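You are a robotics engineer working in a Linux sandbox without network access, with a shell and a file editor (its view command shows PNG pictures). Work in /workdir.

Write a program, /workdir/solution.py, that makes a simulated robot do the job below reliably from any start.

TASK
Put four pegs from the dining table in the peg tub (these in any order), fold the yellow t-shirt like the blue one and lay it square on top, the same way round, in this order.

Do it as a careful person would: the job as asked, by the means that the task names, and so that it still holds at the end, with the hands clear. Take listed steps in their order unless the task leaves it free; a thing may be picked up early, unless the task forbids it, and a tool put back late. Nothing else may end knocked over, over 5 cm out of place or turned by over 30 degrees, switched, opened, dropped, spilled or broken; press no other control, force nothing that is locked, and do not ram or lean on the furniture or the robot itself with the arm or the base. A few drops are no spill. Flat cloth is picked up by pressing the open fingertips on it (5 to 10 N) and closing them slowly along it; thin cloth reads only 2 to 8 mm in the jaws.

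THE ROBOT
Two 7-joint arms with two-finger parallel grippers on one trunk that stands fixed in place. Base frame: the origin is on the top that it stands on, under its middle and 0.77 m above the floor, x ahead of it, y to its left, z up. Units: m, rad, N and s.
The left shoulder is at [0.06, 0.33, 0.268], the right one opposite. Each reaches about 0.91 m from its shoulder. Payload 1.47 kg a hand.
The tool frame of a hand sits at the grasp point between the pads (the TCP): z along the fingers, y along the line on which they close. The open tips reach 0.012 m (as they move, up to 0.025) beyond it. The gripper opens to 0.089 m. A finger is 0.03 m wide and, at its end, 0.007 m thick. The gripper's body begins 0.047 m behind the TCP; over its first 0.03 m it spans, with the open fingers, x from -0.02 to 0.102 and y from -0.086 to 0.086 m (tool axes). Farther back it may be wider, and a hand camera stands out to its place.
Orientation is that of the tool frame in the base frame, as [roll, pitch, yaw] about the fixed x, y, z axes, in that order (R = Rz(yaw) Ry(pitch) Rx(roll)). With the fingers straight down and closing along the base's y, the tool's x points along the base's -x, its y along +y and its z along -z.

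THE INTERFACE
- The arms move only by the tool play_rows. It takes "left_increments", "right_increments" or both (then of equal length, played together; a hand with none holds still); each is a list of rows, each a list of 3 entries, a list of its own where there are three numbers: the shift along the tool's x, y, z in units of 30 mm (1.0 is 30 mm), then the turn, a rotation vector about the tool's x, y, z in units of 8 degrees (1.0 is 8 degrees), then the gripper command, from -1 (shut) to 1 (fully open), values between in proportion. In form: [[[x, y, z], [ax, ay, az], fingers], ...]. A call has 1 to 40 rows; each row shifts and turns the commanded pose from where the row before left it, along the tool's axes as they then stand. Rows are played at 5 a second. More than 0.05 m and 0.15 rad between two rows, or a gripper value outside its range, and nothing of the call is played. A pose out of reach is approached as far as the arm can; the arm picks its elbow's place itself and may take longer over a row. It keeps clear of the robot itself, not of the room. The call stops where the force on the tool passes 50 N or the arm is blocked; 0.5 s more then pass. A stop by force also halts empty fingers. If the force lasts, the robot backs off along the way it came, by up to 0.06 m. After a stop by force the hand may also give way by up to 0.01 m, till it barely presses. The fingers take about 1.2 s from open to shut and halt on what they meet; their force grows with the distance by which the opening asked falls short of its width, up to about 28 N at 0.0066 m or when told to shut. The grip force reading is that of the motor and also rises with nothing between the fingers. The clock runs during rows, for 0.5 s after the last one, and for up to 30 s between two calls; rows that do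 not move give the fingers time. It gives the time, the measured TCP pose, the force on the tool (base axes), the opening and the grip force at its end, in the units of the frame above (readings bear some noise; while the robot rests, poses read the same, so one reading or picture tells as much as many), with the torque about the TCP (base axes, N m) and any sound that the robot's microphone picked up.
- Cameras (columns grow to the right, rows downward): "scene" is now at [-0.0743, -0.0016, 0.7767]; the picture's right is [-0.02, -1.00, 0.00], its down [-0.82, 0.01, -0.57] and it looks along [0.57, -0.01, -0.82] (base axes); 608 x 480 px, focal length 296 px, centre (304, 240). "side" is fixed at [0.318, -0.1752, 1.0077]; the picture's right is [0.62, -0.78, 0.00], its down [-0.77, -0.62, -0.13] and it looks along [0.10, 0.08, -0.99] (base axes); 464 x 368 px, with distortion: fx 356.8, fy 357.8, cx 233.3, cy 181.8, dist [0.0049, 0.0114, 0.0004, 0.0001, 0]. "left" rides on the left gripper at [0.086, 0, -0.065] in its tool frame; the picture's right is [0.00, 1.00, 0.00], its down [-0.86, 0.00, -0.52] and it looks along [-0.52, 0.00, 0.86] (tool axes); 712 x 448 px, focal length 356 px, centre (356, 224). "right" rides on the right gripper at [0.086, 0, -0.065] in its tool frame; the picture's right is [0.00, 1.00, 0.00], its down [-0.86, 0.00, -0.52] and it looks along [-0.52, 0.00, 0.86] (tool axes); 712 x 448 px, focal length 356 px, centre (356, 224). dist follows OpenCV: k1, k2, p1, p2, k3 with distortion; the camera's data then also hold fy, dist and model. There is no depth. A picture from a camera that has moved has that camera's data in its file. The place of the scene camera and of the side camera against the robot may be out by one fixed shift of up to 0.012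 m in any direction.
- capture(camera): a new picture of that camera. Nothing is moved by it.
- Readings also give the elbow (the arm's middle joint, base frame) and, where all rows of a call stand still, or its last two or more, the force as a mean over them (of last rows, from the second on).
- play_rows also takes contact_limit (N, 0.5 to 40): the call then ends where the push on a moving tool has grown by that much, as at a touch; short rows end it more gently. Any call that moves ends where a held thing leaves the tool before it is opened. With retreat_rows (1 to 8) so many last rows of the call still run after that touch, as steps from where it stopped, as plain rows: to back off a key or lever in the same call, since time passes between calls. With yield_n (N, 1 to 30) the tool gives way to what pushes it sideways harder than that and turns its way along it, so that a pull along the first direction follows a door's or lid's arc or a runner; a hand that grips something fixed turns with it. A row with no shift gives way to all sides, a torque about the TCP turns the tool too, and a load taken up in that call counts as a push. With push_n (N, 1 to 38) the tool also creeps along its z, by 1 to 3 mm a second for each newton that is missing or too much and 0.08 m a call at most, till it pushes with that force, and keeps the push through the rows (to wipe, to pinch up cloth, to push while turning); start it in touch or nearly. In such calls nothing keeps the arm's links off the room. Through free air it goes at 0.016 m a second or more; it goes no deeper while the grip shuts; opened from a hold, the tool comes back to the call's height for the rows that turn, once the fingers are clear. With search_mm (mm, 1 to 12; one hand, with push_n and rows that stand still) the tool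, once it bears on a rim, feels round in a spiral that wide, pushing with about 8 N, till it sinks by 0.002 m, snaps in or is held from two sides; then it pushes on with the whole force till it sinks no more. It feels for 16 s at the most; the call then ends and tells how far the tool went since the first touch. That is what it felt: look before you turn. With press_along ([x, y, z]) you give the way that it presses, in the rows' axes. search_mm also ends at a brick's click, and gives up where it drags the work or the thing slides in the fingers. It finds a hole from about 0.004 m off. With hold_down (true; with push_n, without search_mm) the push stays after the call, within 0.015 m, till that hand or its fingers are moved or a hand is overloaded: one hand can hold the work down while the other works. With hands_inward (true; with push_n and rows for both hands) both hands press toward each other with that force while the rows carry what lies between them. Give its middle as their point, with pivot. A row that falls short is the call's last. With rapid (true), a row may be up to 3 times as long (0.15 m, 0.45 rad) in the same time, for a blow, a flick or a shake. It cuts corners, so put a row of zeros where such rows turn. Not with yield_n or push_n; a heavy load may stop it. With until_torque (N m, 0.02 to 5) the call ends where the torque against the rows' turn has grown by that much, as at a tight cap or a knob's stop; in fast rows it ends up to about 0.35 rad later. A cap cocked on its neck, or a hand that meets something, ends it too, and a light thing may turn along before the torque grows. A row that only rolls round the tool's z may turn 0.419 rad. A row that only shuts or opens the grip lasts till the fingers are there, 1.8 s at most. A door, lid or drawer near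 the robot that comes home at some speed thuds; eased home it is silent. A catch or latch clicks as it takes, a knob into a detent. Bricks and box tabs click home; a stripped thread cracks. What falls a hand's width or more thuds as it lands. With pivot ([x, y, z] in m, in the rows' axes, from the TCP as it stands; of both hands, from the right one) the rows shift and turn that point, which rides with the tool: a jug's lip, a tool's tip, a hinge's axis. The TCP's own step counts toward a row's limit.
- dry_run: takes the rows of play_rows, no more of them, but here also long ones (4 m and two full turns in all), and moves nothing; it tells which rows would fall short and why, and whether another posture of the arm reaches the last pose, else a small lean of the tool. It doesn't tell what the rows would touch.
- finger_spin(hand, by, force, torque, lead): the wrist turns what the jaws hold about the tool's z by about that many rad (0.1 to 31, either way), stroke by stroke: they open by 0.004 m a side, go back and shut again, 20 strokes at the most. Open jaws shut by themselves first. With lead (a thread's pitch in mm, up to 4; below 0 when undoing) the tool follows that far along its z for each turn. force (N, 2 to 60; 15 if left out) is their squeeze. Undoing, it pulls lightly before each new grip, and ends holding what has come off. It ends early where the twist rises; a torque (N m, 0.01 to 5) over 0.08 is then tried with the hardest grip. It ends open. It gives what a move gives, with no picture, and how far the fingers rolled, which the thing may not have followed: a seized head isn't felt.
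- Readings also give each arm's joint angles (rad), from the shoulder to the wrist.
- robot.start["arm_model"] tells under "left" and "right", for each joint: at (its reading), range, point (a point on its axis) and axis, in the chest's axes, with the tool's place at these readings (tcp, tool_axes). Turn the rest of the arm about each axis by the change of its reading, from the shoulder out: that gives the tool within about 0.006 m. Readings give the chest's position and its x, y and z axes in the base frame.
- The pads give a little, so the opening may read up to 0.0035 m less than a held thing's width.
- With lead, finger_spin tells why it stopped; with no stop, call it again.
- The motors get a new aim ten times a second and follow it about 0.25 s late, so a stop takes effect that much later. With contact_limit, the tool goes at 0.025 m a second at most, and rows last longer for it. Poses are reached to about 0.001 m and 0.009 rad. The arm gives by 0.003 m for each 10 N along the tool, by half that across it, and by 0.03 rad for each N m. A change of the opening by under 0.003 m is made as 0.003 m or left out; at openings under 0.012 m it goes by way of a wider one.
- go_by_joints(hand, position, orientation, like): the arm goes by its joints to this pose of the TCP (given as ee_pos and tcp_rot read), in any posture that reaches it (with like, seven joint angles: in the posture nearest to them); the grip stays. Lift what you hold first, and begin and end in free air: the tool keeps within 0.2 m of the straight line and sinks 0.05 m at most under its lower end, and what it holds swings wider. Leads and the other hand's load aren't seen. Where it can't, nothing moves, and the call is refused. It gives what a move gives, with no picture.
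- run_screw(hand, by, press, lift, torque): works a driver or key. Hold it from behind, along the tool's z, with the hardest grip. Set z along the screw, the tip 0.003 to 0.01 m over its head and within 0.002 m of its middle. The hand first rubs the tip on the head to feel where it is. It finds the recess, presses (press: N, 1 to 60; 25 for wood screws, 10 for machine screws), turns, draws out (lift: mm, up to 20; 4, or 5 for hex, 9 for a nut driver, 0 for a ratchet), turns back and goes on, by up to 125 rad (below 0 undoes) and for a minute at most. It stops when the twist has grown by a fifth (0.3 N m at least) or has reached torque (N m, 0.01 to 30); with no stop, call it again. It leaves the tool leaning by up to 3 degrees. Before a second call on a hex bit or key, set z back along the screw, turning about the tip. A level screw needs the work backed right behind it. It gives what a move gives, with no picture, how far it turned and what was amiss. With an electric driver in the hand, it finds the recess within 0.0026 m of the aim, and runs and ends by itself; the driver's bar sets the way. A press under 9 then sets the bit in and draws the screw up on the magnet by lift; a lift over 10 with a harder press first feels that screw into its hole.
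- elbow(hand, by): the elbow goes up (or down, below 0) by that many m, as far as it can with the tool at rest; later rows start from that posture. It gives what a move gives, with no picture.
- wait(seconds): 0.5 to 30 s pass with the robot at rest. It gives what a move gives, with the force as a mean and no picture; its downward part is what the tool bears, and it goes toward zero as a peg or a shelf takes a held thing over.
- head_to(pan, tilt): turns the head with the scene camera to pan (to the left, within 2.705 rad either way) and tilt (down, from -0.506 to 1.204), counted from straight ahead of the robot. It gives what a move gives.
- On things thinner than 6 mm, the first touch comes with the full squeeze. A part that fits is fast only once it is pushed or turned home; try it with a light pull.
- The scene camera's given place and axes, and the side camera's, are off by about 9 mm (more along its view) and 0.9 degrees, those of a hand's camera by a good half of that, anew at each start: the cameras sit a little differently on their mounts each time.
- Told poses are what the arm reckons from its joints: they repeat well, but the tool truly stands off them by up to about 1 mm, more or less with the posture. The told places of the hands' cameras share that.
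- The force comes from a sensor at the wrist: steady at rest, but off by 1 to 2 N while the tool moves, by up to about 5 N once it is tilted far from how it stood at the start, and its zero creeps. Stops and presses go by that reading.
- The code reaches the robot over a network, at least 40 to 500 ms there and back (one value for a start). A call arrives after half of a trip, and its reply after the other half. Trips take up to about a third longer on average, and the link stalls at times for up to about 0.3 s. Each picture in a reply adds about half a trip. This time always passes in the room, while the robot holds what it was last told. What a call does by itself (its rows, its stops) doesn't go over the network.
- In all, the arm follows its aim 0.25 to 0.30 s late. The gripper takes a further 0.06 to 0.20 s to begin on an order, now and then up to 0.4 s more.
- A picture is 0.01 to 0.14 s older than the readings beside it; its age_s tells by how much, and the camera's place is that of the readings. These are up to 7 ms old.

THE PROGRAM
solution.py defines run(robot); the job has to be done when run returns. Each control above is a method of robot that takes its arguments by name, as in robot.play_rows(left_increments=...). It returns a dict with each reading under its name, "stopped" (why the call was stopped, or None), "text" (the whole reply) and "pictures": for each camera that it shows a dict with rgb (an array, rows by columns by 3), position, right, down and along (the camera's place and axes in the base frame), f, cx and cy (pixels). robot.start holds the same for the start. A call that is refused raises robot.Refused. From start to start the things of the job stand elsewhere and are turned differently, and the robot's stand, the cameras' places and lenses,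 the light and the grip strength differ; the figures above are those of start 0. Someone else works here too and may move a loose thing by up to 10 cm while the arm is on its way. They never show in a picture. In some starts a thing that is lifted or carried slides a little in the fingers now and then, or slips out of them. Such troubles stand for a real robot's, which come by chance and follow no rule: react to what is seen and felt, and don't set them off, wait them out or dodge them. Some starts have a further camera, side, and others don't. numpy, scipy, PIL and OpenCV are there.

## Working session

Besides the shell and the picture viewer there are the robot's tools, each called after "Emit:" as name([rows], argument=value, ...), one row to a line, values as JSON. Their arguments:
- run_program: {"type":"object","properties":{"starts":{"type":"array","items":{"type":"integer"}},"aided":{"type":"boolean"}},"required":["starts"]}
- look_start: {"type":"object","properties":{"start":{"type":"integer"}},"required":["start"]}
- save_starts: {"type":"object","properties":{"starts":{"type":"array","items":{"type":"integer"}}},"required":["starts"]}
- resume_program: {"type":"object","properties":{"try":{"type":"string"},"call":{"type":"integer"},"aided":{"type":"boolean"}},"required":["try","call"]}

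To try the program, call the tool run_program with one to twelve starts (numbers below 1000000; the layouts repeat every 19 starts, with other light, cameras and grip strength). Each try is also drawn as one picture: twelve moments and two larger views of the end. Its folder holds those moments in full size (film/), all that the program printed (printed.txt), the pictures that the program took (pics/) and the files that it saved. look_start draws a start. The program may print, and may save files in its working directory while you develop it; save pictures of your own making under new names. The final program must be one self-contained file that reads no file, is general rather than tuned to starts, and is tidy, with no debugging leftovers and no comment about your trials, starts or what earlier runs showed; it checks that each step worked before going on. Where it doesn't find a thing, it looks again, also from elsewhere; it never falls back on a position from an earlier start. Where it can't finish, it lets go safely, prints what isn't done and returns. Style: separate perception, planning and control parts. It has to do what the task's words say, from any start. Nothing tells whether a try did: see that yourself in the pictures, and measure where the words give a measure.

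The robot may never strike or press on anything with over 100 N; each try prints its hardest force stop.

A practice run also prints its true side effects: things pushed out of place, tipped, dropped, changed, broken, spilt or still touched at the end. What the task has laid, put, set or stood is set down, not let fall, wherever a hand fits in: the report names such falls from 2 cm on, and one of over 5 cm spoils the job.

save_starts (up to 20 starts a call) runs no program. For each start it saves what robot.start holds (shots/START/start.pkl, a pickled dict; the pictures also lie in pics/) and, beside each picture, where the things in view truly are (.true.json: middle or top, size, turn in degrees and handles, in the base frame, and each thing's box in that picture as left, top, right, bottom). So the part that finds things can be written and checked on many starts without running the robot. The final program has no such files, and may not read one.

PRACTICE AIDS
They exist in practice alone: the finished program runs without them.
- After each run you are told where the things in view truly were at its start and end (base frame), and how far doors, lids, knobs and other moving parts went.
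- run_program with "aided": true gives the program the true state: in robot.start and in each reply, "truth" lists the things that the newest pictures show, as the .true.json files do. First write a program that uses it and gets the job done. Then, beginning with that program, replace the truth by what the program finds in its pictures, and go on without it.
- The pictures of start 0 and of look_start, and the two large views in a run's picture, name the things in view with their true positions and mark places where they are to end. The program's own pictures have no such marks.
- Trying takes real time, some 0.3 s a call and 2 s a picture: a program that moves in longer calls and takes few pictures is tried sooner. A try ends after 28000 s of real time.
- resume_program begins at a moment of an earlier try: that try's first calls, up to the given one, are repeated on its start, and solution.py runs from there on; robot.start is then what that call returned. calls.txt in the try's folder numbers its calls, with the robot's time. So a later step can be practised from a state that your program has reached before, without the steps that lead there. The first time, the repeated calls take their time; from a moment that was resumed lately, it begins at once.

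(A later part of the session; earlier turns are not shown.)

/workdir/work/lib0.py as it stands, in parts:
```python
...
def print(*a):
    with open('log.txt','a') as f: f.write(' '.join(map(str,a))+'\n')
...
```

```bash
cd /workdir; cat src/c_see.py src/d_plan.py
```

```text
def find_tub(view):
    """The tub, placed so that its silhouette matches the teal patch; None if it does not."""
    outline = find_outline(view, "teal", TUB_SIZE[2] / 2)
    if outline is None:
        return None
    turns = np.arange(32) * np.pi / 16
    ways = np.array([np.cos(turns), np.sin(turns)])
    ways = ways[:, outline.free[(outline.edge @ ways).argmax(0)]]
    if ways.shape[1] < 12:
        return None
    seen = (outline.edge @ ways).max(0)
    middle = outline.points(TUB_SIZE[2] / 2).mean(0)
    per_pixel = np.linalg.norm(view.position - at_height(middle, 0)) / view.focal

    def misfits(guess):
        tub = Box(guess[:2], guess[2], *TUB_SIZE)
        corners = view.pixels(np.r_[tub.rim(0, TUB_CORNER), tub.rim(tub.height, TUB_CORNER)])
        return ((corners @ ways).max(0) - seen - BLUR_PIXELS) * per_pixel

    best = min((least_squares(misfits, [*middle, angle], loss="soft_l1", f_scale=0.003,
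                              x_scale=[0.001, 0.001, 0.02], max_nfev=20)
                for angle in np.arange(4) * np.pi / 4), key=lambda fit: fit.cost)
    if np.median(np.abs(best.fun)) > 0.005:
        return None
    return Box(best.x[:2], wrap(best.x[2], np.pi), *TUB_SIZE)


def densest_peg(points):
    """Which of the points lie in the peg-sized rectangle that holds most of them."""
    def densest(values, span):
        ordered = np.sort(values)
        first = ordered[np.argmax(np.searchsorted(ordered, ordered + span) - np.arange(len(ordered)))]
        return (values >= first) & (values <= first + span)

    best = np.zeros(len(points), bool)
    for angle in np.arange(0, np.pi, 5 * DEG):
        along, across = Box(points[0], angle).local(points).T
        inside = densest(across, PEG_SIZE[1] + 0.008)
        inside[inside] = densest(along[inside], PEG_SIZE[0] + 0.012)
        if inside.sum() > best.sum():
            best = inside
    return best


def find_pegs(view, containers):
    """The pegs on the table, with their seen lengths; red in or on the containers is left out."""
    cell, z = 0.001, PEG_SIZE[2] / 2
    grid = np.stack(np.broadcast_arrays(*np.ogrid[0.02:0.82:cell, -0.56:0.56:cell], z), -1)
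    red = (view.from_above(view.mask("red"), grid) > 0.5).astype(np.uint8)
    count, labels = cv2.connectedComponents(cv2.morphologyEx(red, cv2.MORPH_CLOSE, np.ones((7, 7), np.uint8)))
    least = 0.25 * PEG_SIZE[0] * PEG_SIZE[1] / cell ** 2
    pegs = []
    for label in np.flatnonzero(np.bincount(labels.ravel(), minlength=count) > least)[1:]:
        points = grid[labels == label][:, :2]
        if len(points) > 20 * least:
            continue
        while len(points) > least:
            inside = densest_peg(points)
            middle = points[inside].mean(0)
            peg = Box(middle, bearing(np.linalg.eigh(np.cov(points[inside].T))[1][:, 1]))
            near = np.all(np.abs(peg.local(points)) < [PEG_SIZE[0] / 2 + 0.014, PEG_SIZE[1] / 2 + 0.008], 1)
            low, high = np.percentile(peg.local(points[near]), [1, 99], axis=0)
            peg = Box(peg.point(*(low + high) / 2, z), peg.angle, high[0] - low[0], *PEG_SIZE[1:])
            pixel = view.pixels([peg.centre])
            if inside.sum() > least and all(box.clearance(view.on_plane(pixel, box.height))[0] > 0
                                            for box in containers):
                pegs.append(peg)
            points = points[~(inside | near)]
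    return pegs


def joined_edges(outlines, z):
    points, normals = zip(*(outline.free_edge(z) for outline in outlines))
    return np.concatenate(points), np.concatenate(normals)


def square_up(points, normals, angle):
    """The box round a garment's edge, turned from about `angle` so that it follows both sides."""
    for _ in range(3):
        box = Box(points.mean(0), angle)
        local, facing = box.local(points), normals @ box.across[:2]
        sides = [local[side * facing > 0.95] for side in (1, -1)]
        if min(map(len, sides)) < 20:
            raise Trouble("the sides of a garment are not in view")
        sides = [edge[np.abs(edge[:, 1] - np.median(edge[:, 1])) < 0.02] for edge in sides]
        centred = np.concatenate([edge - edge.mean(0) for edge in sides])
        angle += np.arctan(centred[:, 0] @ centred[:, 1] / (centred[:, 0] @ centred[:, 0]))
    left, right = (np.median(edge[:, 1]) for edge in sides)
    foot, head = np.percentile(local[:, 0], [1.5, 99.5])
    return Box(box.point((foot + head) / 2, (left + right) / 2), box.angle, head - foot, left - right)


def collar_notch(box, points):
    """How much deeper the middle of the box's front end is cut in than that of its back end."""
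    along, across = box.local(points).T
    depth = []
    for end in (1, -1):
        middle = (end * along > 0) & (np.abs(across) < 0.012)
        beside = (end * along > 0) & (np.abs(across) < 0.42 * box.width)
        depth.append((end * along[beside]).max() - np.median(end * along[middle]) if middle.any() else 0.0)
    return depth[0] - depth[1]


def pile_height(outlines):
    """The height at which the edge of the top garment agrees best between views."""
    def disagreement(z):
        edges = [outline.free_edge(z) for outline in outlines]
        gaps = [cKDTree(edges[0][0]).query(points[::3])[0] for points, _ in edges[1:]]
        return np.minimum(np.concatenate(gaps), 0.015).mean()

    return min(np.arange(0.01, 0.12, 0.002), key=disagreement) + FOLDED_THICKNESS / 2


def find_pile(outline, height, angle=None):
    """The top garment of the pile, its length pointing to the collar, which lies at about `angle` if that is known."""
    z = height - FOLDED_THICKNESS / 2
    if angle is None:
        middle, (first, second), turn = cv2.minAreaRect(outline.points(z).astype(np.float32))
        box = Box(np.array(middle), turn * DEG + (first < second) * np.pi / 2, width=min(first, second))
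        angle = wrap(box.angle + (collar_notch(box, outline.points(z)) < 0) * np.pi)
    return replace(square_up(*outline.free_edge(z), angle), height=height)


@dataclass
class Shirt:
    """The box of a shirt's body, and the shirt's edge with its normals in that box's axes."""
    body: Box
    edge: np.ndarray
    normals: np.ndarray
    creased: bool = False

    @classmethod
    def seen(cls, body, points, normals, creased=False):
        return cls(body, body.local(points), Box(np.zeros(2), body.angle).local(normals), creased)

    def outermost(self, side, at_hem):
        """The point that reaches farthest to one side: the hem's corner, or the sleeve's tip."""
        part = self.edge[(self.edge[:, 0] < -self.body.length / 8) == at_hem]
        if len(part) == 0:
            raise Trouble("a part of the yellow t-shirt is not in view")
        reach = side * part[:, 1] - 0.2 * at_hem * part[:, 0]
        return np.median(part[reach >= reach.max() - 0.001], axis=0)

    def reach(self, axis, way, at):
        """How far the shirt reaches one way along one of its axes, over a finger's width at `at` on the other."""
        return np.max(way * self.edge[np.abs(self.edge[:, 1 - axis] - at) < FINGER_WIDTH / 2, axis], initial=0.0)

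    def sticking_out(self):
        return float(Box(np.zeros(2), 0.0, self.body.length, self.body.width).clearance(self.edge).max())


def find_shirt(outlines):
    """The spread shirt: its mirror axis, with the sleeves toward the collar end."""
    points, normals = joined_edges(outlines, FLAT_EDGE_Z)
    whole = max(outlines, key=lambda outline: outline.area(FLAT_EDGE_Z)).points(FLAT_EDGE_Z)
    moments = cv2.moments(whole.astype(np.float32))
    middle = np.array([moments["m10"], moments["m01"]]) / moments["m00"]

    def asymmetry(angle):
        local = Box(middle, angle).local(whole[::4])
        return cKDTree(local).query(local * [1, -1])[0].mean()

    angle = min(np.arange(0, np.pi, 2 * DEG), key=asymmetry)
    along, across = Box(middle, angle).local(points).T
    body = square_up(points, normals, wrap(angle + (along[np.abs(across).argmax()] < 0) * np.pi))
    return Shirt.seen(body, points, normals)


def track_shirt(shirt, outline, side):
    """The shirt as it lies now, its body placed by the side that has not changed."""
    points, normals = outline.free_edge(FLAT_EDGE_Z)
    unchanged = side * shirt.edge[:, 1] > -0.02
    edge, edge_normals = shirt.edge[unchanged][::2], shirt.normals[unchanged][::2]

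    def placed(guess):
        axes = np.array([heading(guess[2])[:2], heading(guess[2] + np.pi / 2)[:2]])
        return guess[:2] + edge @ axes, edge_normals @ axes

    guess = np.r_[shirt.body.centre[:2], shirt.body.angle]
    for reach in (0.12, 0.08, 0.05, 0.03, 0.02, 0.012, 0.008):
        a, b = match_edges(*placed(guess), points, normals, reach)
        if len(a) < 0.3 * len(edge):
            raise Trouble("the yellow t-shirt has lost its shape")
        guess = least_squares(lambda g: np.sum((placed(g)[0][a] - points[b]) * normals[b], 1), guess,
                              loss="soft_l1", f_scale=0.002, max_nfev=6).x
    return Shirt.seen(replace(shirt.body, centre=guess[:2], angle=guess[2]), points, normals)


def has_creases(view, box, z):
    """Whether dark furrows cross the middle of a folded shirt."""
    along, across = np.mgrid[-0.02:0.02:0.001, -0.07:0.07:0.001][..., None]
    light = cv2.GaussianBlur(view.from_above(np.log(view.value + 0.02), box.point(along, across, z)), (0, 0), 1.5)
    return np.percentile(cv2.morphologyEx(light, cv2.MORPH_BLACKHAT, np.ones((9, 9), np.uint8)), 98) > 0.07


def find_folded(outline, z, angle):
    """The shirt with its sides folded in, lying at about `angle`; a chest print on top tells the collar's end."""
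    points, normals = outline.free_edge(z)
    inside = cv2.fillPoly(np.zeros(outline.view.hue.shape, np.uint8), [outline.edge.astype(np.int32)], 1)
    marks = cv2.erode(inside & (1 - outline.view.mask("yellow")), np.ones((5, 5), np.uint8))
    if marks.sum() > 150:
        chest = np.median(outline.view.on_plane(np.argwhere(marks)[:, ::-1], z), axis=0)
        angle = bearing(np.array(cv2.minAreaRect(points.astype(np.float32))[0]) - chest[:2])
    body = square_up(points, normals, angle)
    return Shirt.seen(body, points, normals, has_creases(outline.view, body, z))


def edge_in_place(view, inside, outside):
    """Whether the shirt still covers the one point and not the other."""
    covered = view.from_above(cv2.blur(view.mask("yellow") * 1.0, (9, 9)), np.array([[inside, outside]]))[0]
    return covered[0] > 0.3 and covered[1] < 0.7


# ---------------------------------------------------------------- planning

TRAVEL_Z = 0.14
PEG_CARRY_Z = 0.09
PEG_GRASP_Z = 0.004
PEG_GAP = 0.040
FINGER_CLEAR = 0.004
SHOULDER_BITE = 0.036
LEAST_HEM_X = 0.27
FOLD_LOOP = 0.028  # cloth that goes into the round of the cross fold
STICKING_OUT = 0.018
HAND_SPACING = 0.27
SHOULDER_SPREAD = 0.004  # each hand goes outward by this much to keep the shoulders taut
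SPIN_LAG = 3 * DEG
HEM_BITE = 0.03
LAY_SLACK = 0.009  # the hands go past their places by this much to draw the laid shirt straight


def finger_reach(gap):
    """How far the fingertips stand beyond the TCP at this opening."""
    return 0.055 * np.sqrt(1 - ((gap - 0.0178) / 0.11) ** 2) - 0.030


def upright(camera, lean=0 * X):
    """Fingers down, the hand's camera toward the bearing `camera`, its top leaning by the vector `lean`."""
    return Rotation.from_rotvec(np.cross(Z, lean)) * Rotation.from_euler("xz", [np.pi, camera])


@dataclass
class Pose:
    """The point between the fingertips, the hand's turn and the opening asked for."""
    tip: np.ndarray
    rotation: Rotation
    gap: float = FULL_GAP

    @property
    def tcp(self):
        return self.tip - finger_reach(self.gap) * self.rotation.apply(Z)

    def shifted(self, by, **changes):
        return replace(self, tip=self.tip + by, **changes)

    def at(self, z, **changes):
        return replace(self, tip=at_height(self.tip, z), **changes)

    def leaned(self, lean):
        """With the hand's top leaning further by the vector `lean`, about the fingertips."""
        return replace(self, rotation=Rotation.from_rotvec(np.cross(Z, lean)) * self.rotation)

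    def toward(self, goal, share):
        turn = (goal.rotation * self.rotation.inv()).as_rotvec()
        return Pose(self.tip + share * (goal.tip - self.tip), Rotation.from_rotvec(share * turn) * self.rotation,
                    self.gap + share * (goal.gap - self.gap))

    def hull(self):
        """Points on the outside of the fingers and of the gripper's body."""
        fingers = [(x, side * (self.gap / 2 + thickness), -up)
                   for up, thickness in ((0, 0.007), (0.025, 0.013), (0.05, 0.02))
                   for x in (-FINGER_WIDTH / 2, 0, FINGER_WIDTH / 2) for side in (1, -1)]
        body = [(x, y, -0.047 - finger_reach(self.gap))
                for x in (-0.02, 0.04, 0.102) for y in (-0.08, -0.04, 0, 0.04, 0.08)]
        return self.tip + self.rotation.apply(fingers + body)

    def room(self, obstacles):
        """The least distance from the hand to any of the boxes."""
        points = self.hull()
        return min(np.maximum(box.clearance(points), points[:, 2] - box.height).min() for box in obstacles)


def shares(count):
    return np.arange(1, count + 1) / count


def viewpoint(camera, facing=0.0, pitch=CAMERA_PITCH):
    """The pose that puts a hand's camera at a place; by default it looks straight down."""
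    rotation = upright(facing, -pitch * heading(facing))
    return Pose(np.asarray(camera) + rotation.apply(finger_reach(FULL_GAP) * Z - CAMERA_ON_TOOL), rotation)


def calibration_views(centre):
    centre = at_height(centre, 0)
    return [viewpoint(centre + 0.36 * Z - 0.13 * Y, -90 * DEG, 10 * DEG), viewpoint(centre + 0.46 * Z),
            viewpoint(centre + 0.36 * Z + 0.13 * Y, 90 * DEG, 10 * DEG)]


def search_views(hand):
    """Views over the far and the near part of one half of the table."""
    return [viewpoint((0.48, 0.22 * SIDE[hand], 0.46)), viewpoint((0.45, 0.20 * SIDE[hand], 0.42), pitch=0.0)]


def parking(hand):
    return Pose(np.array([0.32, 0.52 * SIDE[hand], 0.28]), upright(0.0))


def hand_for(point):
    return "left" if point[1] > 0 else "right"


def other(hand):
    return HANDS[hand == "left"]


def wrist(hand, pose):
    """The wrist's place as seen from the shoulder."""
    return pose.tip - WRIST_LENGTH * pose.rotation.apply(Z) - SHOULDER[hand]


def within_reach(hand, pose):
    """The pose, leaned about its fingertips as far as the arm's reach needs."""
    for _ in range(3):
        span = np.linalg.norm(wrist(hand, pose))
        pose = pose.leaned(heading(bearing(wrist(hand, pose))) * (np.clip(span, *WRIST_REACH) - span) / WRIST_LENGTH)
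    return pose


def wrist_turn(hand, pose):
    """The bearing of the wrist from the shoulder, and the hand's turn against it."""
    azimuth = bearing(wrist(hand, pose))
    return azimuth, wrap(bearing(pose.rotation.apply(X)) - azimuth)


def posture(hand, pose):
    """Joint angles near which the arm reaches the pose with its elbow up."""
    azimuth, turn = wrist_turn(hand, pose)
    return [-SIDE[hand] * azimuth, -0.3, 0.0, 2.1, 0.0, 1.2, SIDE[hand] * turn]


def reaching(hand, tip, axis, gap):
    """The two poses that close square to `axis` and reach down to `tip`, the less twisted first."""
    poses = [within_reach(hand, Pose(tip, upright(axis + turn), gap)) for turn in (0, np.pi)]
    poses = [pose.shifted((tip[2] - pose.hull()[:, 2].min()) * Z) for pose in poses]
    return sorted(poses, key=lambda pose: abs(wrist_turn(hand, pose)[1]))


def peg_grasps(hand, peg, obstacles):
    """Grasps across the peg, the best first."""
    options = [(pose, abs(offset) / 4 + (PEG_GAP - gap) / 4 + 0.004 * abs(wrist_turn(hand, pose)[1]))
               for offset in (0, 0.014, -0.014) for gap in (PEG_GAP, PEG_GAP - 0.01)
               for pose in reaching(hand, peg.point(offset, 0, PEG_GRASP_Z), peg.angle, gap)]
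    options.sort(key=lambda option: option[1] - 2 * min(option[0].room(obstacles), 0.008))
    return [pose for pose, _ in options if abs(wrist_turn(hand, pose)[1]) < 150 * DEG]


def peg_place(hand, tub, number, overhang):
    """Pegs go in pairs side by side, each pair across the one below; `overhang` is the peg's offset in the jaws."""
    layer, slot = divmod(number, 2)
    axis = tub.angle + (layer + 1) * np.pi / 2
    spot = at_height(tub.centre, TUB_FLOOR + PEG_GRASP_Z) + (slot - 0.5) * 0.034 * heading(axis + np.pi / 2)
    pose = reaching(hand, spot, axis, 0.0)[0]
    return pose.shifted(-overhang * at_height(pose.rotation.apply(X), 0))


def turning_path(hand, start, goal):
    """Waypoints from start to goal that turn the wrist the way round that its joint allows."""
    (azimuth, turn), (goal_azimuth, goal_turn) = wrist_turn(hand, start), wrist_turn(hand, goal)
    halfway = (azimuth + turn + goal_azimuth + goal_turn) / 2
    return [min(reaching(hand, (start.tip + goal.tip) / 2, halfway, start.gap),
                key=lambda pose: abs(wrap(bearing(pose.rotation.apply(X)) - halfway))), goal]


@dataclass
class Pinch:
    """A pinch at a cloth's edge: one finger rests on the cloth, the other sweeps the edge up to it."""
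    edge: np.ndarray
    outward: np.ndarray
    bite: float
    camera: float
    lean: np.ndarray

    @property
    def hold(self):
        return self.edge - self.bite * self.outward

    @property
    def pose(self):
        gap = self.bite + FINGER_CLEAR
        return Pose(self.hold + gap / 2 * self.outward, upright(self.camera, self.lean), gap)


def arc(start, end, rise, count):
    """Poses over a half ellipse, `rise` times as high as a half circle."""
    radius = distance(start.tip, end.tip) / 2
    return [replace(start.toward(end, share),
                    tip=at_height(start.toward(end, (1 - np.cos(np.pi * share)) / 2).tip,
                                  start.toward(end, share).tip[2] + rise * radius * np.sin(np.pi * share)))
            for share in shares(count)]


def release_stroke(end, stroke, gap, rotation):
    """Opens a little and strokes on, so that the pinched edge is laid flat."""
    opened = end.shifted(0.001 * Z, gap=gap)
    last = opened.shifted(stroke, rotation=rotation)
    return [opened, opened] + [opened.toward(last, share) for share in shares(6)]


@dataclass
class Lay:
    """A move of cloth. By hand: where to pinch, the path while holding and the path that lets go."""
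    step: float
    pinches: dict = field(default_factory=dict)
    carry: dict = field(default_factory=dict)
    release: dict = field(default_factory=dict)


def side_fold(shirt, side, line):
    """Folds sleeve and hem corner of one side inward, as far as they lie beyond `line` from the shirt's middle.

    Where the two pinches would crowd the hands, only the hem's is made.
    """
    body, outward = shirt.body, side * shirt.body.across
    lay = Lay(0.045)
    for hand, at_hem, bite, margin, slack, tilt in ((hand_for(outward), False, 0.032, -0.003, 0.032, 5 * DEG),
                                                    (hand_for(-outward), True, 0.024, 0.001, 0.008, 30 * DEG)):
        along, across = shirt.outermost(side, at_hem)
        along = 0.022 - body.length / 2 if along < 0.06 - body.length / 2 else along + 0.008
        reach = max(shirt.reach(1, side, along), side * across)
        if reach < line + STICKING_OUT:
            continue
        pinch = Pinch(body.point(along, side * (reach + margin), 0.004), outward, bite, body.angle, 3 * DEG * outward)
        if any(distance(pinch.edge, earlier.edge) < HAND_SPACING for earlier in lay.pinches.values()):
            lay = Lay(lay.step)
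        lay.pinches[hand] = pinch
        span = max(2 * (reach + margin - bite - line) - slack, 0.5 * (reach - line))
        end = Pose(at_height(pinch.hold - span * outward, 0.016), upright(body.angle, -tilt * outward), 0.0)
        lay.carry[hand] = arc(Pose(at_height(pinch.hold, 0.002), upright(body.angle), 0.0), end, 0.85, 14)
        lay.release[hand] = release_stroke(end, 0.005 * Z - 0.04 * outward, 0.014, end.rotation)
    return lay


def slide_for_room(lay, obstacles):
    """How far the shirt must be slid inward for the hands to have room at their pinches."""
    def room(shift):
        return min(pinch.pose.shifted(-shift * pinch.outward).room(obstacles) for pinch in lay.pinches.values())

    if room(0.0) > 0.003:
        return 0.0
    return max(np.arange(0.01, 0.09, 0.005), key=lambda shift: min(room(shift), 0.012) - 0.01 * shift)


def slide_presses(body, across):
    """Where two open hands press the shirt to slide it sideways."""
    far = hand_for(body.centre)
    return {hand: Pose(body.point(along * body.length, across, 0.012), upright(body.angle))
            for hand, along in ((far, 0.24), (other(far), -0.3))}


def shoulder_pinch(shirt, side, bite, base=0.0):
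    """A pinch from the collar end beside the collar, and the hand's pose once it is shut and upright.

    On the table the outer finger dips to the lowest layer; on the pile (at height `base`) it stays level.
    """
    body, splay = shirt.body, side * 6 * DEG * shirt.body.across
    across, camera = side * min(body.width / 2 - 0.012, 0.075), body.angle + side * np.pi / 2
    pinch = Pinch(body.point(shirt.reach(0, 1, across), across, base + 0.010), body.along, bite, camera,
                  splay + (2 if base else 6) * DEG * body.along)
    return pinch, Pose(at_height(pinch.hold, base + 0.006), upright(camera, splay), 0.0)


def half_fold(strip):
    """Draws the strip far enough from the robot, then lays its shoulders over on to its hem."""
    body, lay = strip.body, Lay(0.045)
    draw = max(LEAST_HEM_X - body.point(-body.length / 2, 0)[0], 0.0)
    for side in (1, -1):
        hand = hand_for(side * body.across)
        lay.pinches[hand], held = shoulder_pinch(strip, side, SHOULDER_BITE)
        along, across = body.local(held.tip)
        end = replace(held.leaned(-12 * DEG * body.along),
                      tip=body.point(draw - along + 0.001, across + side * SHOULDER_SPREAD, 0.022))
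        drawn = held.shifted(draw * body.along)
        lay.carry[hand] = ([held.toward(drawn, share) for share in shares(int(np.ceil(draw / 0.015)))]
                           + arc(drawn, end, 0.75, 20))
        lay.release[hand] = release_stroke(end, -0.05 * body.along, 0.02, held.rotation)
    return lay


def free_spot(near, radius, obstacles):
    """The place nearest to `near` round which a circle of this radius is free, or most nearly so."""
    spots = at_height(near, 0) + np.array([(x, y, 0) for x in np.arange(-0.06, 0.061, 0.01)
                                           for y in np.arange(-0.12, 0.121, 0.01)])
    room = np.min([box.clearance(spots) for box in obstacles], axis=0)
    return spots[np.argmax(np.minimum(room, radius) - 0.1 * np.linalg.norm(spots - at_height(near, 0), axis=1))]


def spin(start, goal):
    """Where an open hand presses a folded shirt, and the path on which it slides and turns it to the goal.

    The cloth lags in a turn, so the hand turns a little too far and comes back.
    """
    turn = wrap(goal.angle - start.angle)
    too_far = turn + np.sign(turn) * SPIN_LAG
    turns = [0.0, *(too_far * shares(int(abs(too_far) / (7 * DEG)) + 1)), turn]
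    return (Pose(at_height(start.centre, 0.014), upright(-turn / 2)),
            [Pose(at_height(goal.centre, 0.014), upright(angle - turn / 2)) for angle in turns])


def misplacement(box, goal):
    """How far the box's edges are from where they would be if it lay square on the goal."""
    corners = replace(goal, length=box.length, width=box.width).rim()
    return float(np.abs(goal.local(box.rim()) - goal.local(corners)).max())


def carried(pose, start, goal):
    """Where a pose ends that rides along with a box from start to goal."""
    return Pose(goal.point(*start.local(pose.tip), pose.tip[2]),
                Rotation.from_rotvec(wrap(goal.angle - start.angle) * Z) * pose.rotation, pose.gap)


def hang_and_lay(packet, base, spread_length, pile):
    """Lifts the folded shirt by shoulders and hem together and lays it on the pile, the fold first."""
    body, lay = packet.body, Lay(0.018)
    hem_short = 2 * body.length + FOLD_LOOP - spread_length
    bite = float(np.clip(hem_short + HEM_BITE, 0.042, 0.066))
    hang = body.length - bite
    for side in (1, -1):
        hand = hand_for(side * body.across)
        lay.pinches[hand], held = shoulder_pinch(packet, side, bite, base)
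        held = held.leaned(6 * DEG * body.along)
        end = carried(held, body, pile).shifted(LAY_SLACK * pile.along).at(pile.height + FOLDED_THICKNESS + 0.002)
        behind = end.shifted(-(hang + 0.004) * pile.along).leaned(14 * DEG * pile.along)
        lay.carry[hand] = [held.shifted(0.05 * Z - 0.01 * body.along),
                           held.shifted(-0.6 * hang * body.along).at(pile.height + hang + 0.03),
                           behind.at(pile.height + hang + 0.03), behind.at(pile.height + hang - 0.02),
                           end.shifted(0.026 * Z - 0.04 * pile.along), end]
        opened = end.shifted((bite / 2 + 0.003) * pile.along, gap=bite + 0.016)
        lay.release[hand] = [end.shifted(0.005 * pile.along, gap=0.02), end.toward(opened, 0.7), opened, opened]
    return lay


def pats(pile):
    """Where a hand pats the shirt on the pile flat: along the cross fold and on the shoulders."""
    fold, shoulders = 0.022 - pile.length / 2, pile.length / 2 - 0.035
    return [Pose(pile.point(along, across, pile.height + 0.02), upright(pile.angle), 0.04)
            for along, across in ((fold, 0.0), (fold, 0.05), (fold, -0.05), (shoulders, -0.055), (shoulders, 0.055))]
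```

```bash
cd /workdir; cat src/e_control.py
```

```text
# ---------------------------------------------------------------- control

LAST_STROKE = 0.014  # the fingers shut in one step from here, as a short last step may be left out
PRESS_ROWS = 7
PAT_FORCE = 7


class Arms:
    """Turns poses and paths into robot calls; a move that fails raises Trouble."""

    def __init__(self, robot):
        self.robot = robot
        self.state = robot.start
        self.asked = {hand: FULL_GAP if self.gap(hand) > 0.03 else 0.0 for hand in HANDS}

    def gap(self, hand):
        return self.state[f"{hand}_finger_gap"]

    def holds(self, hand):
        return self.asked[hand] == 0 and self.gap(hand) > 0.0008

    def pose(self, hand):
        rotation = Rotation.from_euler("xyz", self.state[f"{hand}_tcp_rot"])
        tip = self.state[f"{hand}_ee_pos"] + finger_reach(self.asked[hand]) * rotation.apply(Z)
        return Pose(tip, rotation, self.asked[hand])

    def rows(self, hand, path):
        rows = []
        for before, after in zip([self.pose(hand)] + path, path):
            back = before.rotation.inv()
            rows.append([(back.apply(after.tcp - before.tcp) / 0.03).tolist(),
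                         ((back * after.rotation).as_rotvec() / (8 * DEG)).tolist(),
                         float(np.clip(2 * after.gap / FULL_GAP - 1, -1, 1))])
        return rows

    def stepped(self, paths, step):
        """The paths with poses put in between, so that no row of any hand is longer than `step`."""
        stepped = {hand: [self.pose(hand)] for hand in paths}
        for goals in zip(*paths.values()):
            legs = [(stepped[hand][-1], within_reach(hand, goal)) for hand, goal in zip(paths, goals)]
            count = max(max(np.linalg.norm(goal.tip - start.tip) / step,
                            (goal.rotation * start.rotation.inv()).magnitude() / 0.14) for start, goal in legs)
            for hand, (start, goal) in zip(paths, legs):
                stepped[hand] += [start.toward(goal, share) for share in shares(int(count) + 1)]
        return {hand: path[1:] for hand, path in stepped.items()}

    def play(self, paths, step=0.035, **options):
        """Plays paths of equal length together and tells why they stopped early, if they did."""
        paths = self.stepped(paths, step)
        rows = {f"{hand}_increments": self.rows(hand, path) for hand, path in paths.items()}
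        for first in range(0, max(map(len, rows.values())), 40):
            self.state = self.robot.play_rows(**{name: part[first:first + 40] for name, part in rows.items()},
                                              **options)
            if self.state["stopped"]:
                break
        self.asked.update({hand: path[-1].gap for hand, path in paths.items()})
        return self.state["stopped"]

    def follow(self, paths, step=0.035, **options):
        stopped = self.play(paths, step, **options)
        if stopped:
            raise Trouble(stopped)
        for hand, path in paths.items():
            if distance(self.pose(hand).tip, path[-1].tip) > 0.02:
                raise Trouble(f"the {hand} hand fell short")

    def move(self, goals, step=0.035, **options):
        self.follow({hand: [goal] for hand, goal in goals.items()}, step, **options)

    def carry(self, paths, step):
        """Follows paths with cloth in the jaws.

        After trouble the hands go back and lay the cloth where it was; only if it slips on the way down they go on.
        """
        paths = {hand: [self.pose(hand)] + path for hand, path in paths.items()}
        try:
            self.follow({hand: path[1:] for hand, path in paths.items()}, step)
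            if not all(map(self.holds, paths)):
                raise Trouble("a hand lost the cloth")
        except Trouble:
            hand, path = next(iter(paths.items()))
            done = int(np.argmin([np.linalg.norm(pose.tip - self.pose(hand).tip) for pose in path]))
            slipped = self.state["stopped"] and not all(map(self.holds, paths))
            if not slipped or done <= np.argmax([pose.tip[2] for pose in path]):
                self.play({hand: path[max(done - 1, 0)::-1] for hand, path in paths.items()}, step)
                raise
            self.follow({hand: path[done:] for hand, path in paths.items()}, step)

    def lower(self, goals, limit):
        """Moves to the goals or to a touch on the way; tells whether it touched."""
        return bool(self.play({hand: [goal] for hand, goal in goals.items()}, 0.005, contact_limit=limit))

    def rise(self, hands, z=TRAVEL_Z):
        for _ in range(3):
            low = {hand: [self.pose(hand).at(z)] for hand in hands if self.pose(hand).tip[2] < z - 0.01}
            if not low or not self.play(low):
                return

    def travel(self, hand, goal):
        """Takes an empty hand through the air to a pose, with the elbow up."""
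        self.rise([hand])
        here, goal = self.pose(hand), within_reach(hand, goal)
        if abs(here.gap - goal.gap) > 0.003:
            self.move({hand: replace(here, gap=goal.gap)})
        if np.linalg.norm(here.tip - goal.tip) < 0.01 and (here.rotation * goal.rotation.inv()).magnitude() < 0.05:
            return
        try:
            self.state = self.robot.go_by_joints(hand=hand, position=goal.tcp.tolist(), like=posture(hand, goal),
                                                 orientation=goal.rotation.as_euler("xyz").tolist())
        except self.robot.Refused:
            path = turning_path(hand, here, goal)
            if "other arm" in self.robot.dry_run(**{f"{hand}_increments": self.rows(hand, path)})["text"]:
                raise Trouble("the arms would meet") from None
            self.follow({hand: path})
        if self.state["stopped"]:
            raise Trouble(self.state["stopped"])

    def park(self, hands=HANDS):
        self.rise(hands)
        for hand in hands:
            self.travel(hand, parking(hand))

    def hover(self, goals):
        """Brings hands above their goals, one after the other and with the other one out of the way."""
        self.park([hand for hand in HANDS if hand not in goals or len(goals) > 1])
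        for hand, goal in goals.items():
            self.travel(hand, goal.at(TRAVEL_Z))

    def press(self, goals, force):
        """Comes down from above the goals and presses there."""
        self.follow({hand: [goal.shifted(0.04 * Z), goal.shifted(0.006 * Z)] for hand, goal in goals.items()})
        self.follow({hand: [self.pose(hand)] * PRESS_ROWS for hand in goals}, push_n=force)

    def pinch(self, pinches, force=6):
        """Presses the open fingertips on the cloth and closes them along it, the inner finger at rest."""
        self.press({hand: pinch.pose for hand, pinch in pinches.items()}, force)
        paths = {}
        for hand, pinch in pinches.items():
            opened = self.pose(hand)
            shut = opened.shifted(-opened.gap / 2 * pinch.outward, gap=0.0)
            paths[hand] = [opened.toward(shut, share * (1 - LAST_STROKE / opened.gap))
                           for share in shares(3)] + [shut] * 3
        self.follow(paths, push_n=force)
        if not all(map(self.holds, pinches)):
            raise Trouble("a pinch missed the cloth")

    def slide(self, presses, paths, force=4):
        """Presses open fingertips on the cloth and takes it along level paths."""
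        self.hover(presses)
        self.press(presses, force)
        self.follow({hand: [pose.at(self.pose(hand).tip[2]) for pose in path] for hand, path in paths.items()},
                    0.009, push_n=force)
        self.rise(presses)

    def let_go(self):
        """Sets down what the hands hold, opens them a little and lifts them clear."""
        holding = [hand for hand in HANDS if self.holds(hand)]
        if holding:
            self.lower({hand: self.pose(hand).at(min(self.pose(hand).tip[2], 0.008)) for hand in holding}, 4)
        shut = [hand for hand in HANDS if self.asked[hand] == 0]
        if shut:
            self.play({hand: [replace(self.pose(hand), gap=max(self.gap(hand) + 0.01, 0.025))] * 3 for hand in shut})
        self.rise(HANDS)
```

```bash
cd /workdir; cat src/f_job.py
```

```text
# ---------------------------------------------------------------- the job

class Job:
    """The steps of the job. Each looks first: it returns True if its goal holds, else it acts."""

    def __init__(self, robot):
        self.robot = robot
        self.arms = Arms(robot)
        self.mounts = {}
        self.shirt = self.tub = self.pile = None
        self.spread_length = 0.0
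        self.stowed = 0

    def until_done(self, step, *arguments, rounds=4):
        """Repeats a step until it sees its goal reached; after trouble the hands let go first."""
        for _ in range(rounds):
            reason = "it did not come right"
            try:
                if step(*arguments):
                    return
            except Trouble as trouble:
                reason = str(trouble)
                self.arms.let_go()
        raise Trouble(reason)

    def obstacles(self):
        return [self.tub, self.pile, MAST]

    def surface_under(self, box):
        return self.pile.height if self.pile.clearance(box.centre) < 0 else 0.0

    # ------------------------------------------------------------ looking

    def picture(self, camera):
        return View(camera, self.robot.capture(camera=camera)["pictures"][camera], self.mounts.get(camera))

    def look_from(self, hand, pose):
        self.arms.park([other(hand)])
        self.arms.travel(hand, pose)
        return self.picture(hand)

    def look_down_on(self, point, height=0.45):
        camera = at_height(point, height)
        camera[0] = max(camera[0] - 0.02, 0.33)
        return self.look_from("left" if point[1] > -0.1 else "right", viewpoint(camera))

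    def sweep(self, hands=HANDS):
        """Views of the table, one after the other for as long as they are asked for."""
        for hand in hands:
            for pose in search_views(hand):
                yield self.look_from(hand, pose)

    def locate(self, colour, z, first_views=()):
        """Roughly where the largest thing of a colour is."""
        for view in chain(first_views, self.sweep()):
            outline = find_outline(view, colour, z)
            if outline is not None:
                return outline.middle(z)
        raise Trouble(f"the {NAMES[colour]} was not found")

    def outline_from_above(self, colour, z, near):
        """The outline of a thing from right above it; it is searched for if it is not near that place."""
        for _ in range(3):
            outline = find_outline(self.look_down_on(near), colour, z)
            if outline is not None and distance(outline.middle(z), near) < 0.1:
                return outline
            near = self.locate(colour, z) if outline is None else outline.middle(z)
        raise Trouble(f"the {NAMES[colour]} does not come into view")

    def look_for_tub(self, near):
        for view in chain((self.look_down_on(near, height) for height in (0.42, 0.5)), self.sweep(HANDS[::-1])):
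            tub = find_tub(view)
            if tub is not None:
                self.tub = tub
                return
        raise Trouble("the peg tub was not found")

    def look_at_folded(self):
        """Measures the shirt once its sides are folded in, and gives its box."""
        near = self.shirt.body
        z = self.pile.height + FOLDED_THICKNESS / 2 if self.surface_under(near) else FOLDED_EDGE_Z
        self.shirt = find_folded(self.outline_from_above("yellow", z, near.centre), z, near.angle)
        return self.shirt.body

    def expect_at(self, box):
        self.shirt = replace(self.shirt, body=replace(self.shirt.body, centre=box.centre, angle=box.angle))

    def survey(self):
        """Calibrates the hand cameras on the spread shirt, and measures it, the pile and the tub."""
        self.arms.park()
        scene = [self.picture("scene")]
        centre = self.locate("yellow", FLAT_EDGE_Z, scene)
        views = [self.look_from(hand, pose) for hand in HANDS for pose in calibration_views(centre)]
        outlines = [find_outline(view, "yellow", FLAT_EDGE_Z) for view in views]
        if None in outlines:
            raise Trouble("the yellow t-shirt does not come into view")
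        self.mounts, misfit = calibrate(outlines)
        if misfit > 0.002:
            raise Trouble("the views of the yellow t-shirt disagree")
        self.shirt = find_shirt(outlines)
        self.spread_length = self.shirt.body.length
        blue = [self.outline_from_above("blue", PILE_EDGE_Z, self.locate("blue", PILE_EDGE_Z, scene))]
        blue += filter(None, (find_outline(view, "blue", PILE_EDGE_Z) for view in views + scene))
        self.pile = find_pile(blue[0], pile_height(blue))
        self.look_for_tub(self.locate("teal", TUB_SIZE[2] / 2, scene))
        return True

    # ------------------------------------------------------------ pegs

    def pegs_in(self, view):
        self.tub = find_tub(view) or self.tub
        return find_pegs(view, [self.tub, self.pile])

    def loose_pegs(self):
        """The pegs outside the tub. The tub's half of the table is searched first, the rest while any is missing."""
        pegs = []
        near = hand_for(self.tub.centre)
        for count, view in enumerate(self.sweep([near, other(near)]), 1):
            pegs = sorted(pegs + self.pegs_in(view), key=lambda peg: abs(peg.length - PEG_SIZE[0]))
            pegs = [peg for i, peg in enumerate(pegs)
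                    if all(better.clearance(peg.centre) > 0.008 for better in pegs[:i])]
            if count >= 2 and len(pegs) + self.stowed >= PEG_COUNT:
                break
        return pegs

    def hover_over_peg(self, hand, peg):
        """Follows the peg from above until it lies under the fingers; gives it and its grasp."""
        others = []
        for _ in range(5):
            grasp = peg_grasps(hand, peg, self.obstacles() + others)[0]
            self.arms.travel(hand, grasp.at(TRAVEL_Z))
            self.arms.move({hand: grasp.at(PEG_CARRY_Z)})
            seen = sorted(self.pegs_in(self.picture(hand)), key=lambda found: distance(found.centre, peg.centre))
            if not seen:
                break
            peg, *others = seen
            aim = peg_grasps(hand, peg, self.obstacles() + others)[0]
            turn = (aim.rotation * grasp.rotation.inv()).magnitude()
            if distance(aim.tip, grasp.tip) < 0.02 and turn < 20 * DEG:
                return peg, aim
        raise Trouble("a peg is no longer where it was")

    def pick_peg(self, hand, peg):
        """Lifts the peg and tells how far its middle lies from the jaws' along the hand's x."""
        peg, grasp = self.hover_over_peg(hand, peg)
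        self.arms.follow({hand: [grasp.at(PEG_CARRY_Z - 0.02), grasp.at(TUB_SIZE[2] + 0.005)]})
        if self.arms.lower({hand: grasp}, 5) and self.arms.pose(hand).tip[2] > grasp.tip[2] + 0.006:
            raise Trouble("the fingers met something above a peg")
        self.arms.move({hand: replace(self.arms.pose(hand), gap=0.0)})
        self.arms.move({hand: self.arms.pose(hand).at(PEG_CARRY_Z)}, 0.02)
        if self.arms.gap(hand) < 0.008:
            raise Trouble("the fingers missed a peg")
        return (peg.centre - grasp.tip) @ at_height(grasp.rotation.apply(X), 0)

    def hover_over_tub(self, hand, overhang):
        """Follows the tub from above until the held peg is over its place; gives that place."""
        for _ in range(4):
            place = peg_place(hand, self.tub, self.stowed, overhang)
            self.arms.follow({hand: turning_path(hand, self.arms.pose(hand), place.at(PEG_CARRY_Z))}, 0.025)
            expected, seen = self.tub, find_tub(self.picture(hand))
            if seen is None:
                self.arms.move({hand: place.at(0.25)}, 0.025)
                seen = find_tub(self.picture(hand))
            if seen is None:
                break
            self.tub = replace(seen, angle=expected.angle + wrap(seen.angle - expected.angle, np.pi))
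            if distance(seen.centre, expected.centre) < 0.015:
                return peg_place(hand, self.tub, self.stowed, overhang)
        raise Trouble("the peg tub is no longer where it was")

    def place_peg(self, hand, overhang):
        place = self.hover_over_tub(hand, overhang)
        self.arms.move({hand: place.at(self.tub.height + 0.015)}, 0.02)
        self.arms.lower({hand: place.shifted(-0.004 * Z)}, 3)
        if self.arms.pose(hand).tip[2] > self.tub.height - 0.008 and self.arms.holds(hand):
            self.arms.rise([hand], PEG_CARRY_Z)
            raise Trouble("a peg met the tub's rim")
        self.arms.move({hand: self.arms.pose(hand).shifted(0.001 * Z, gap=self.arms.gap(hand) + 0.009)})
        self.arms.rise([hand])

    def stow_pegs(self):
        pegs = self.loose_pegs()
        self.stowed = max(min(self.stowed, PEG_COUNT - len(pegs)), 0)
        if not pegs:
            if self.stowed < PEG_COUNT:
                raise Trouble("a peg was not found")
            return True
        hand = hand_for(self.tub.centre)
        self.arms.park([other(hand)])
        for peg in pegs:
            overhang = self.pick_peg(hand, peg)
            try:
                self.place_peg(hand, overhang)
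            finally:
                self.stowed += int(self.tub.clearance(self.arms.pose(hand).tip) < 0.04)
        return False

    # ------------------------------------------------------------ the shirt

    def lay_over(self, lay):
        self.arms.hover({hand: pinch.pose for hand, pinch in lay.pinches.items()})
        for hand, pinch in lay.pinches.items():
            if not edge_in_place(self.picture(hand), pinch.hold, pinch.edge + 0.025 * pinch.outward):
                raise Trouble("the yellow t-shirt is no longer where it was")
        self.arms.pinch(lay.pinches)
        self.arms.carry(lay.carry, lay.step)
        self.arms.follow(lay.release)
        self.arms.rise(HANDS)

    def fold_side(self, side):
        near = self.shirt.body.point(0, side * 0.04)
        self.shirt = track_shirt(self.shirt, self.outline_from_above("yellow", FLAT_EDGE_Z, near), -side)
        body, lay = self.shirt.body, side_fold(self.shirt, side, self.pile.width / 2 - 0.003)
        if not lay.pinches:
            return True
        shift = slide_for_room(lay, self.obstacles())
        if shift:
            presses = slide_presses(body, -side * 0.02)
            self.arms.slide(presses, {hand: [pose.shifted(-side * shift * body.across)]
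                                      for hand, pose in presses.items()})
        else:
            self.lay_over(lay)
        return False

    def fold_across(self):
        strip = self.look_at_folded()
        if strip.length < 0.8 * self.spread_length:
            if abs(strip.length - self.pile.length) > 0.05:
                raise Trouble("the cross fold came out askew")
            return True
        self.lay_over(half_fold(self.shirt))
        self.expect_at(Box(strip.point(-strip.length / 5, 0), strip.angle + np.pi))
        return False

    def turn_round(self):
        packet = self.look_at_folded()
        if abs(wrap(self.pile.angle - packet.angle)) < 12 * DEG:
            return True
        goal = Box(free_spot((0.42, packet.centre[1]), 0.17, self.obstacles()), self.pile.angle)
        press, path = spin(packet, goal)
        self.arms.slide({"left": press}, {"left": path})
        self.expect_at(goal)
        return False

    def lay_on_pile(self):
        packet = self.look_at_folded()
        if misplacement(packet, self.pile) < 0.02:
            return True
        base = self.surface_under(packet)
        if not base:
            blue = self.outline_from_above("blue", PILE_EDGE_Z, self.pile.centre)
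            self.pile = find_pile(blue, self.pile.height, self.pile.angle)
        if abs(wrap(self.pile.angle - packet.angle)) > 40 * DEG:
            raise Trouble("the yellow t-shirt does not lie the same way round as the blue one")
        self.lay_over(hang_and_lay(self.shirt, base, self.spread_length, self.pile))
        self.expect_at(self.pile)
        self.arms.park(["right"])
        for pose in pats(self.pile):
            self.arms.travel("left", pose.at(TRAVEL_Z))
            self.arms.press({"left": pose}, PAT_FORCE)
        return False

    # ------------------------------------------------------------ the whole

    def put_pegs_away(self):
        self.until_done(self.survey, rounds=3)
        self.until_done(self.stow_pegs, rounds=10)

    def fold_shirt(self):
        for side in (1, -1):
            self.until_done(self.fold_side, side, rounds=7)
        self.until_done(self.fold_across)

    def stack_shirt(self):
        self.until_done(self.turn_round)
        self.until_done(self.lay_on_pile)
        packet = self.shirt.body
        if (max(abs(packet.length - self.pile.length), abs(packet.width - self.pile.width)) > 0.025
                or self.shirt.sticking_out() > 0.015 or self.shirt.creased):
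            raise Trouble("it lies on the pile, but not neatly")


STEPS = [(Job.put_pegs_away, "putting the pegs in the tub"), (Job.fold_shirt, "folding the yellow t-shirt"),
         (Job.stack_shirt, "laying it square on the blue one")]


def run(robot):
    job = Job(robot)
    for number, (step, _) in enumerate(STEPS):
        try:
            step(job)
        except Exception as trouble:
            print(f"Not done: {', '.join(name for _, name in STEPS[number:])} ({trouble}).")
            break
    try:
        job.arms.let_go()
        job.arms.park()
    except (Trouble, robot.Refused) as trouble:
        print(f"The arms could not be parked ({trouble}).")
```

```bash
cd /workdir; cat work/geo.py; cat work/t_col.py; ls shots/500001 shots/500001/pics; python3 -c "
import json;print(json.dumps(json.load(open('shots/500001/pics/000_scene.true.json')),indent=0)[:2500])"
```

```text
import json,glob,os,pickle,cv2,numpy as np
def loadpic(png):
    c=json.load(open(png[:-4]+'.json')); c={k:(np.array(v) if isinstance(v,list) else v) for k,v in c.items()}
    c['rgb']=cv2.imread(png)[:,:,::-1].copy(); return c
def project(c,P):
    d=np.asarray(P)-c['position']; z=d@c['along']; z=np.where(z>1e-3,z,1e-3)
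    x=d@c['right']/z; y=d@c['down']/z
    if 'dist' in c:
        k1,k2,p1,p2,k3=c['dist']; r=x*x+y*y; s=1+k1*r+k2*r*r+k3*r**3
        x,y=x*s+2*p1*x*y+p2*(r+2*x*x),y*s+p1*(r+2*y*y)+2*p2*x*y
    return np.stack([c['cx']+c['f']*x-0.5,c['cy']+c.get('fy',c['f'])*y-0.5],-1)
def rect(c,z=0,xr=(0.1,0.8),yr=(-0.45,0.5),res=0.001,grid=True):
    xs=np.arange(xr[1],xr[0],-res); ys=np.arange(yr[1],yr[0],-res)
    X,Y=np.meshgrid(xs,ys,indexing='ij'); uv=project(c,np.stack([X,Y,np.full_like(X,z)],-1)).astype(np.float32)
    im=cv2.remap(c['rgb'][:,:,::-1],uv[...,0],uv[...,1],cv2.INTER_LINEAR)
    if grid:
        o=im.copy()
        for x in np.arange(np.ceil(xr[0]*20)/20,xr[1],0.05):
            r=int(round((xr[1]-x)/res)); cv2.line(o,(0,r),(o.shape[1],r),(255,255,255),1); cv2.putText(im,f'{x:.2f}',(2,r-2),0,0.4,(255,255,0),1)
        for y in np.arange(np.ceil(yr[0]*20)/20,yr[1],0.05):
            r=int(round((yr[1]-y)/res)); cv2.line(o,(r,0),(r,o.shape[0]),(255,255,255),1); cv2.putText(im,f'{y:.2f}',(r+2,12),0,0.4,(255,255,0),1)
        im=cv2.addWeighted(im,0.75,o,0.25,0)
    return im
import sys,glob,re,pickle,os; sys.path.insert(0,'/workdir/work')
import numpy as np, cv2
from geo import loadpic
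G={}; exec(''.join(open(f).read() for f in sorted(glob.glob('/workdir/src/*.py'))),G); globals().update(G)
def samples():
    for d in sorted(sum([glob.glob(f'/workdir/runs/{r}*') for r in sys.argv[1].split(',')],[])):
        L=open(d+'/log.txt').read().split('\n'); mounts=pickle.load(open(d+'/state_fold_shirt.pkl','rb'))['mounts']
        allcaps=[int(m[1]) for l in L for m in [re.match(r'#(\d+) capture',l)] if m]
        files=sorted(f for f in glob.glob(d+'/pics/*.png') if not os.path.basename(f).startswith('000'))[-len(allcaps):]
        last=None
        for i,l in enumerate(L):
            m=re.match(r'#(\d+) capture (left|right)',l); b=re.search(r'find_folded ShirtBox\(([-.\d]+),([-.\d]+) a([-.\d]+) L([.\d]+) W([.\d]+)',L[i+1]) if m else None
            if not b: continue
            x,y,a,Ln,W=map(float,b.groups())
            if Ln>0.3 or (last and abs(last[0]-x)+abs(last[1]-y)<0.003): continue
            last=(x,y)
            yield d.split('/')[-1].replace('start','')+'#'+m[1],View(m[2],loadpic(files[allcaps.index(int(m[1]))]),mounts[m[2]]),Box(np.array([x,y,0]),np.radians(a),Ln,W),0.065 if y>0.2 else 0.018
def crease(view,box,z):
    along,across=np.meshgrid(np.arange(-0.02,0.021,0.001),np.arange(-0.07,0.071,0.001))
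    chest=at_height(box.centre,z)+along[...,None]*box.along+across[...,None]*box.across
    light=cv2.GaussianBlur(view.from_above(np.log(view.value+0.02),chest),(0,0),1.5)
    furrows=cv2.morphologyEx(light,cv2.MORPH_BLACKHAT,np.ones((9,9),np.uint8))
    return np.percentile(furrows,98), np.percentile(np.hypot(*np.gradient(light)),98)
r=[(crease(v,b,z),name,z>0.05) for name,v,b,z in samples()]
for pile in (False,True):
  for k in (0,1):
    q=sorted([x for x in r if x[2]==pile],key=lambda x:-x[0][k]); print('pile' if pile else 'table',k,len(q),'median',round(q[len(q)//2][0][k],3),[(n,round(float(c[k]),3)) for c,n,_ in q[:11]])
shots/500001:
pics
start.pkl

shots/500001/pics:
000_left.json
000_left.png
000_left.true.json
000_right.json
000_right.png
000_right.true.json
000_scene.json
000_scene.png
000_scene.true.json
000_side.json
000_side.png
000_side.true.json
{
"time_s": 0.0,
"things": [
{
"name": "peg",
"centre": [
0.387,
-0.339,
0.008
],
"size": [
0.072,
0.02,
0.016
],
"yaw": 91.0,
"tilt": 0,
"foot_top_z": [
0.0,
0.016
],
"box": [
383,
243,
407,
251
]
},
{
"name": "line tub",
"top": [
0.58,
-0.319,
0.004
],
"size": [
0.104,
0.124
],
"yaw": -79.0
},
{
"name": "peg",
"centre": [
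0.312,
-0.24,
0.008
],
"size": [
0.072,
0.02,
0.016
],
"yaw": 99.0,
"tilt": 0,
"foot_top_z": [
0.0,
0.016
],
"box": [
357,
264,
381,
274
]
},
{
"name": "peg",
"centre": [
0.431,
-0.212,
0.008
],
"size": [
0.072,
0.02,
0.016
],
"yaw": 99.0,
"tilt": 0,
"foot_top_z": [
0.0,
0.016
],
"box": [
343,
233,
365,
242
]
},
{
"name": "peg",
"centre": [
0.442,
-0.358,
0.008
],
"size": [
0.072,
0.02,
0.016
],
"yaw": 79.0,
"tilt": 0,
"foot_top_z": [
0.0,
0.016
],
"box": [
385,
229,
408,
238
]
},
{
"name": "yellow t-shirt",
"centre": [
0.457,
0.03,
0.002
],
"corners": [
[
0.225,
0.197,
0.002
],
[
0.226,
-0.136,
0.002
],
[
0.572,
-0.222,
0.003
],
[
0.572,
0.283,
0.003
]
],
"top_z": 0.008,
"own_corners": [
[
0.226,
-0.136,
0.002
],
[
0.225,
0.197,
0.002
],
[
0.572,
0.283,
0.003
],
[
0.572,
-0.222,
0.003
]
],
"lies_open": 1.0,
"neck": [
0.66,
0.03,
0.002
],
"box": [
207,
187,
353,
303
]
},
{
"name": "peg tub",
"centre": [
0.58,
-0.319,
0.028
],
"size": [
0.11,
0.13,
0.055
],
"yaw": -79.0,
"tilt": 0,
"foot_top_z": [
0.0,
0.055
],
"box": [
358,
179,
401,
219
]
}
]
}
```

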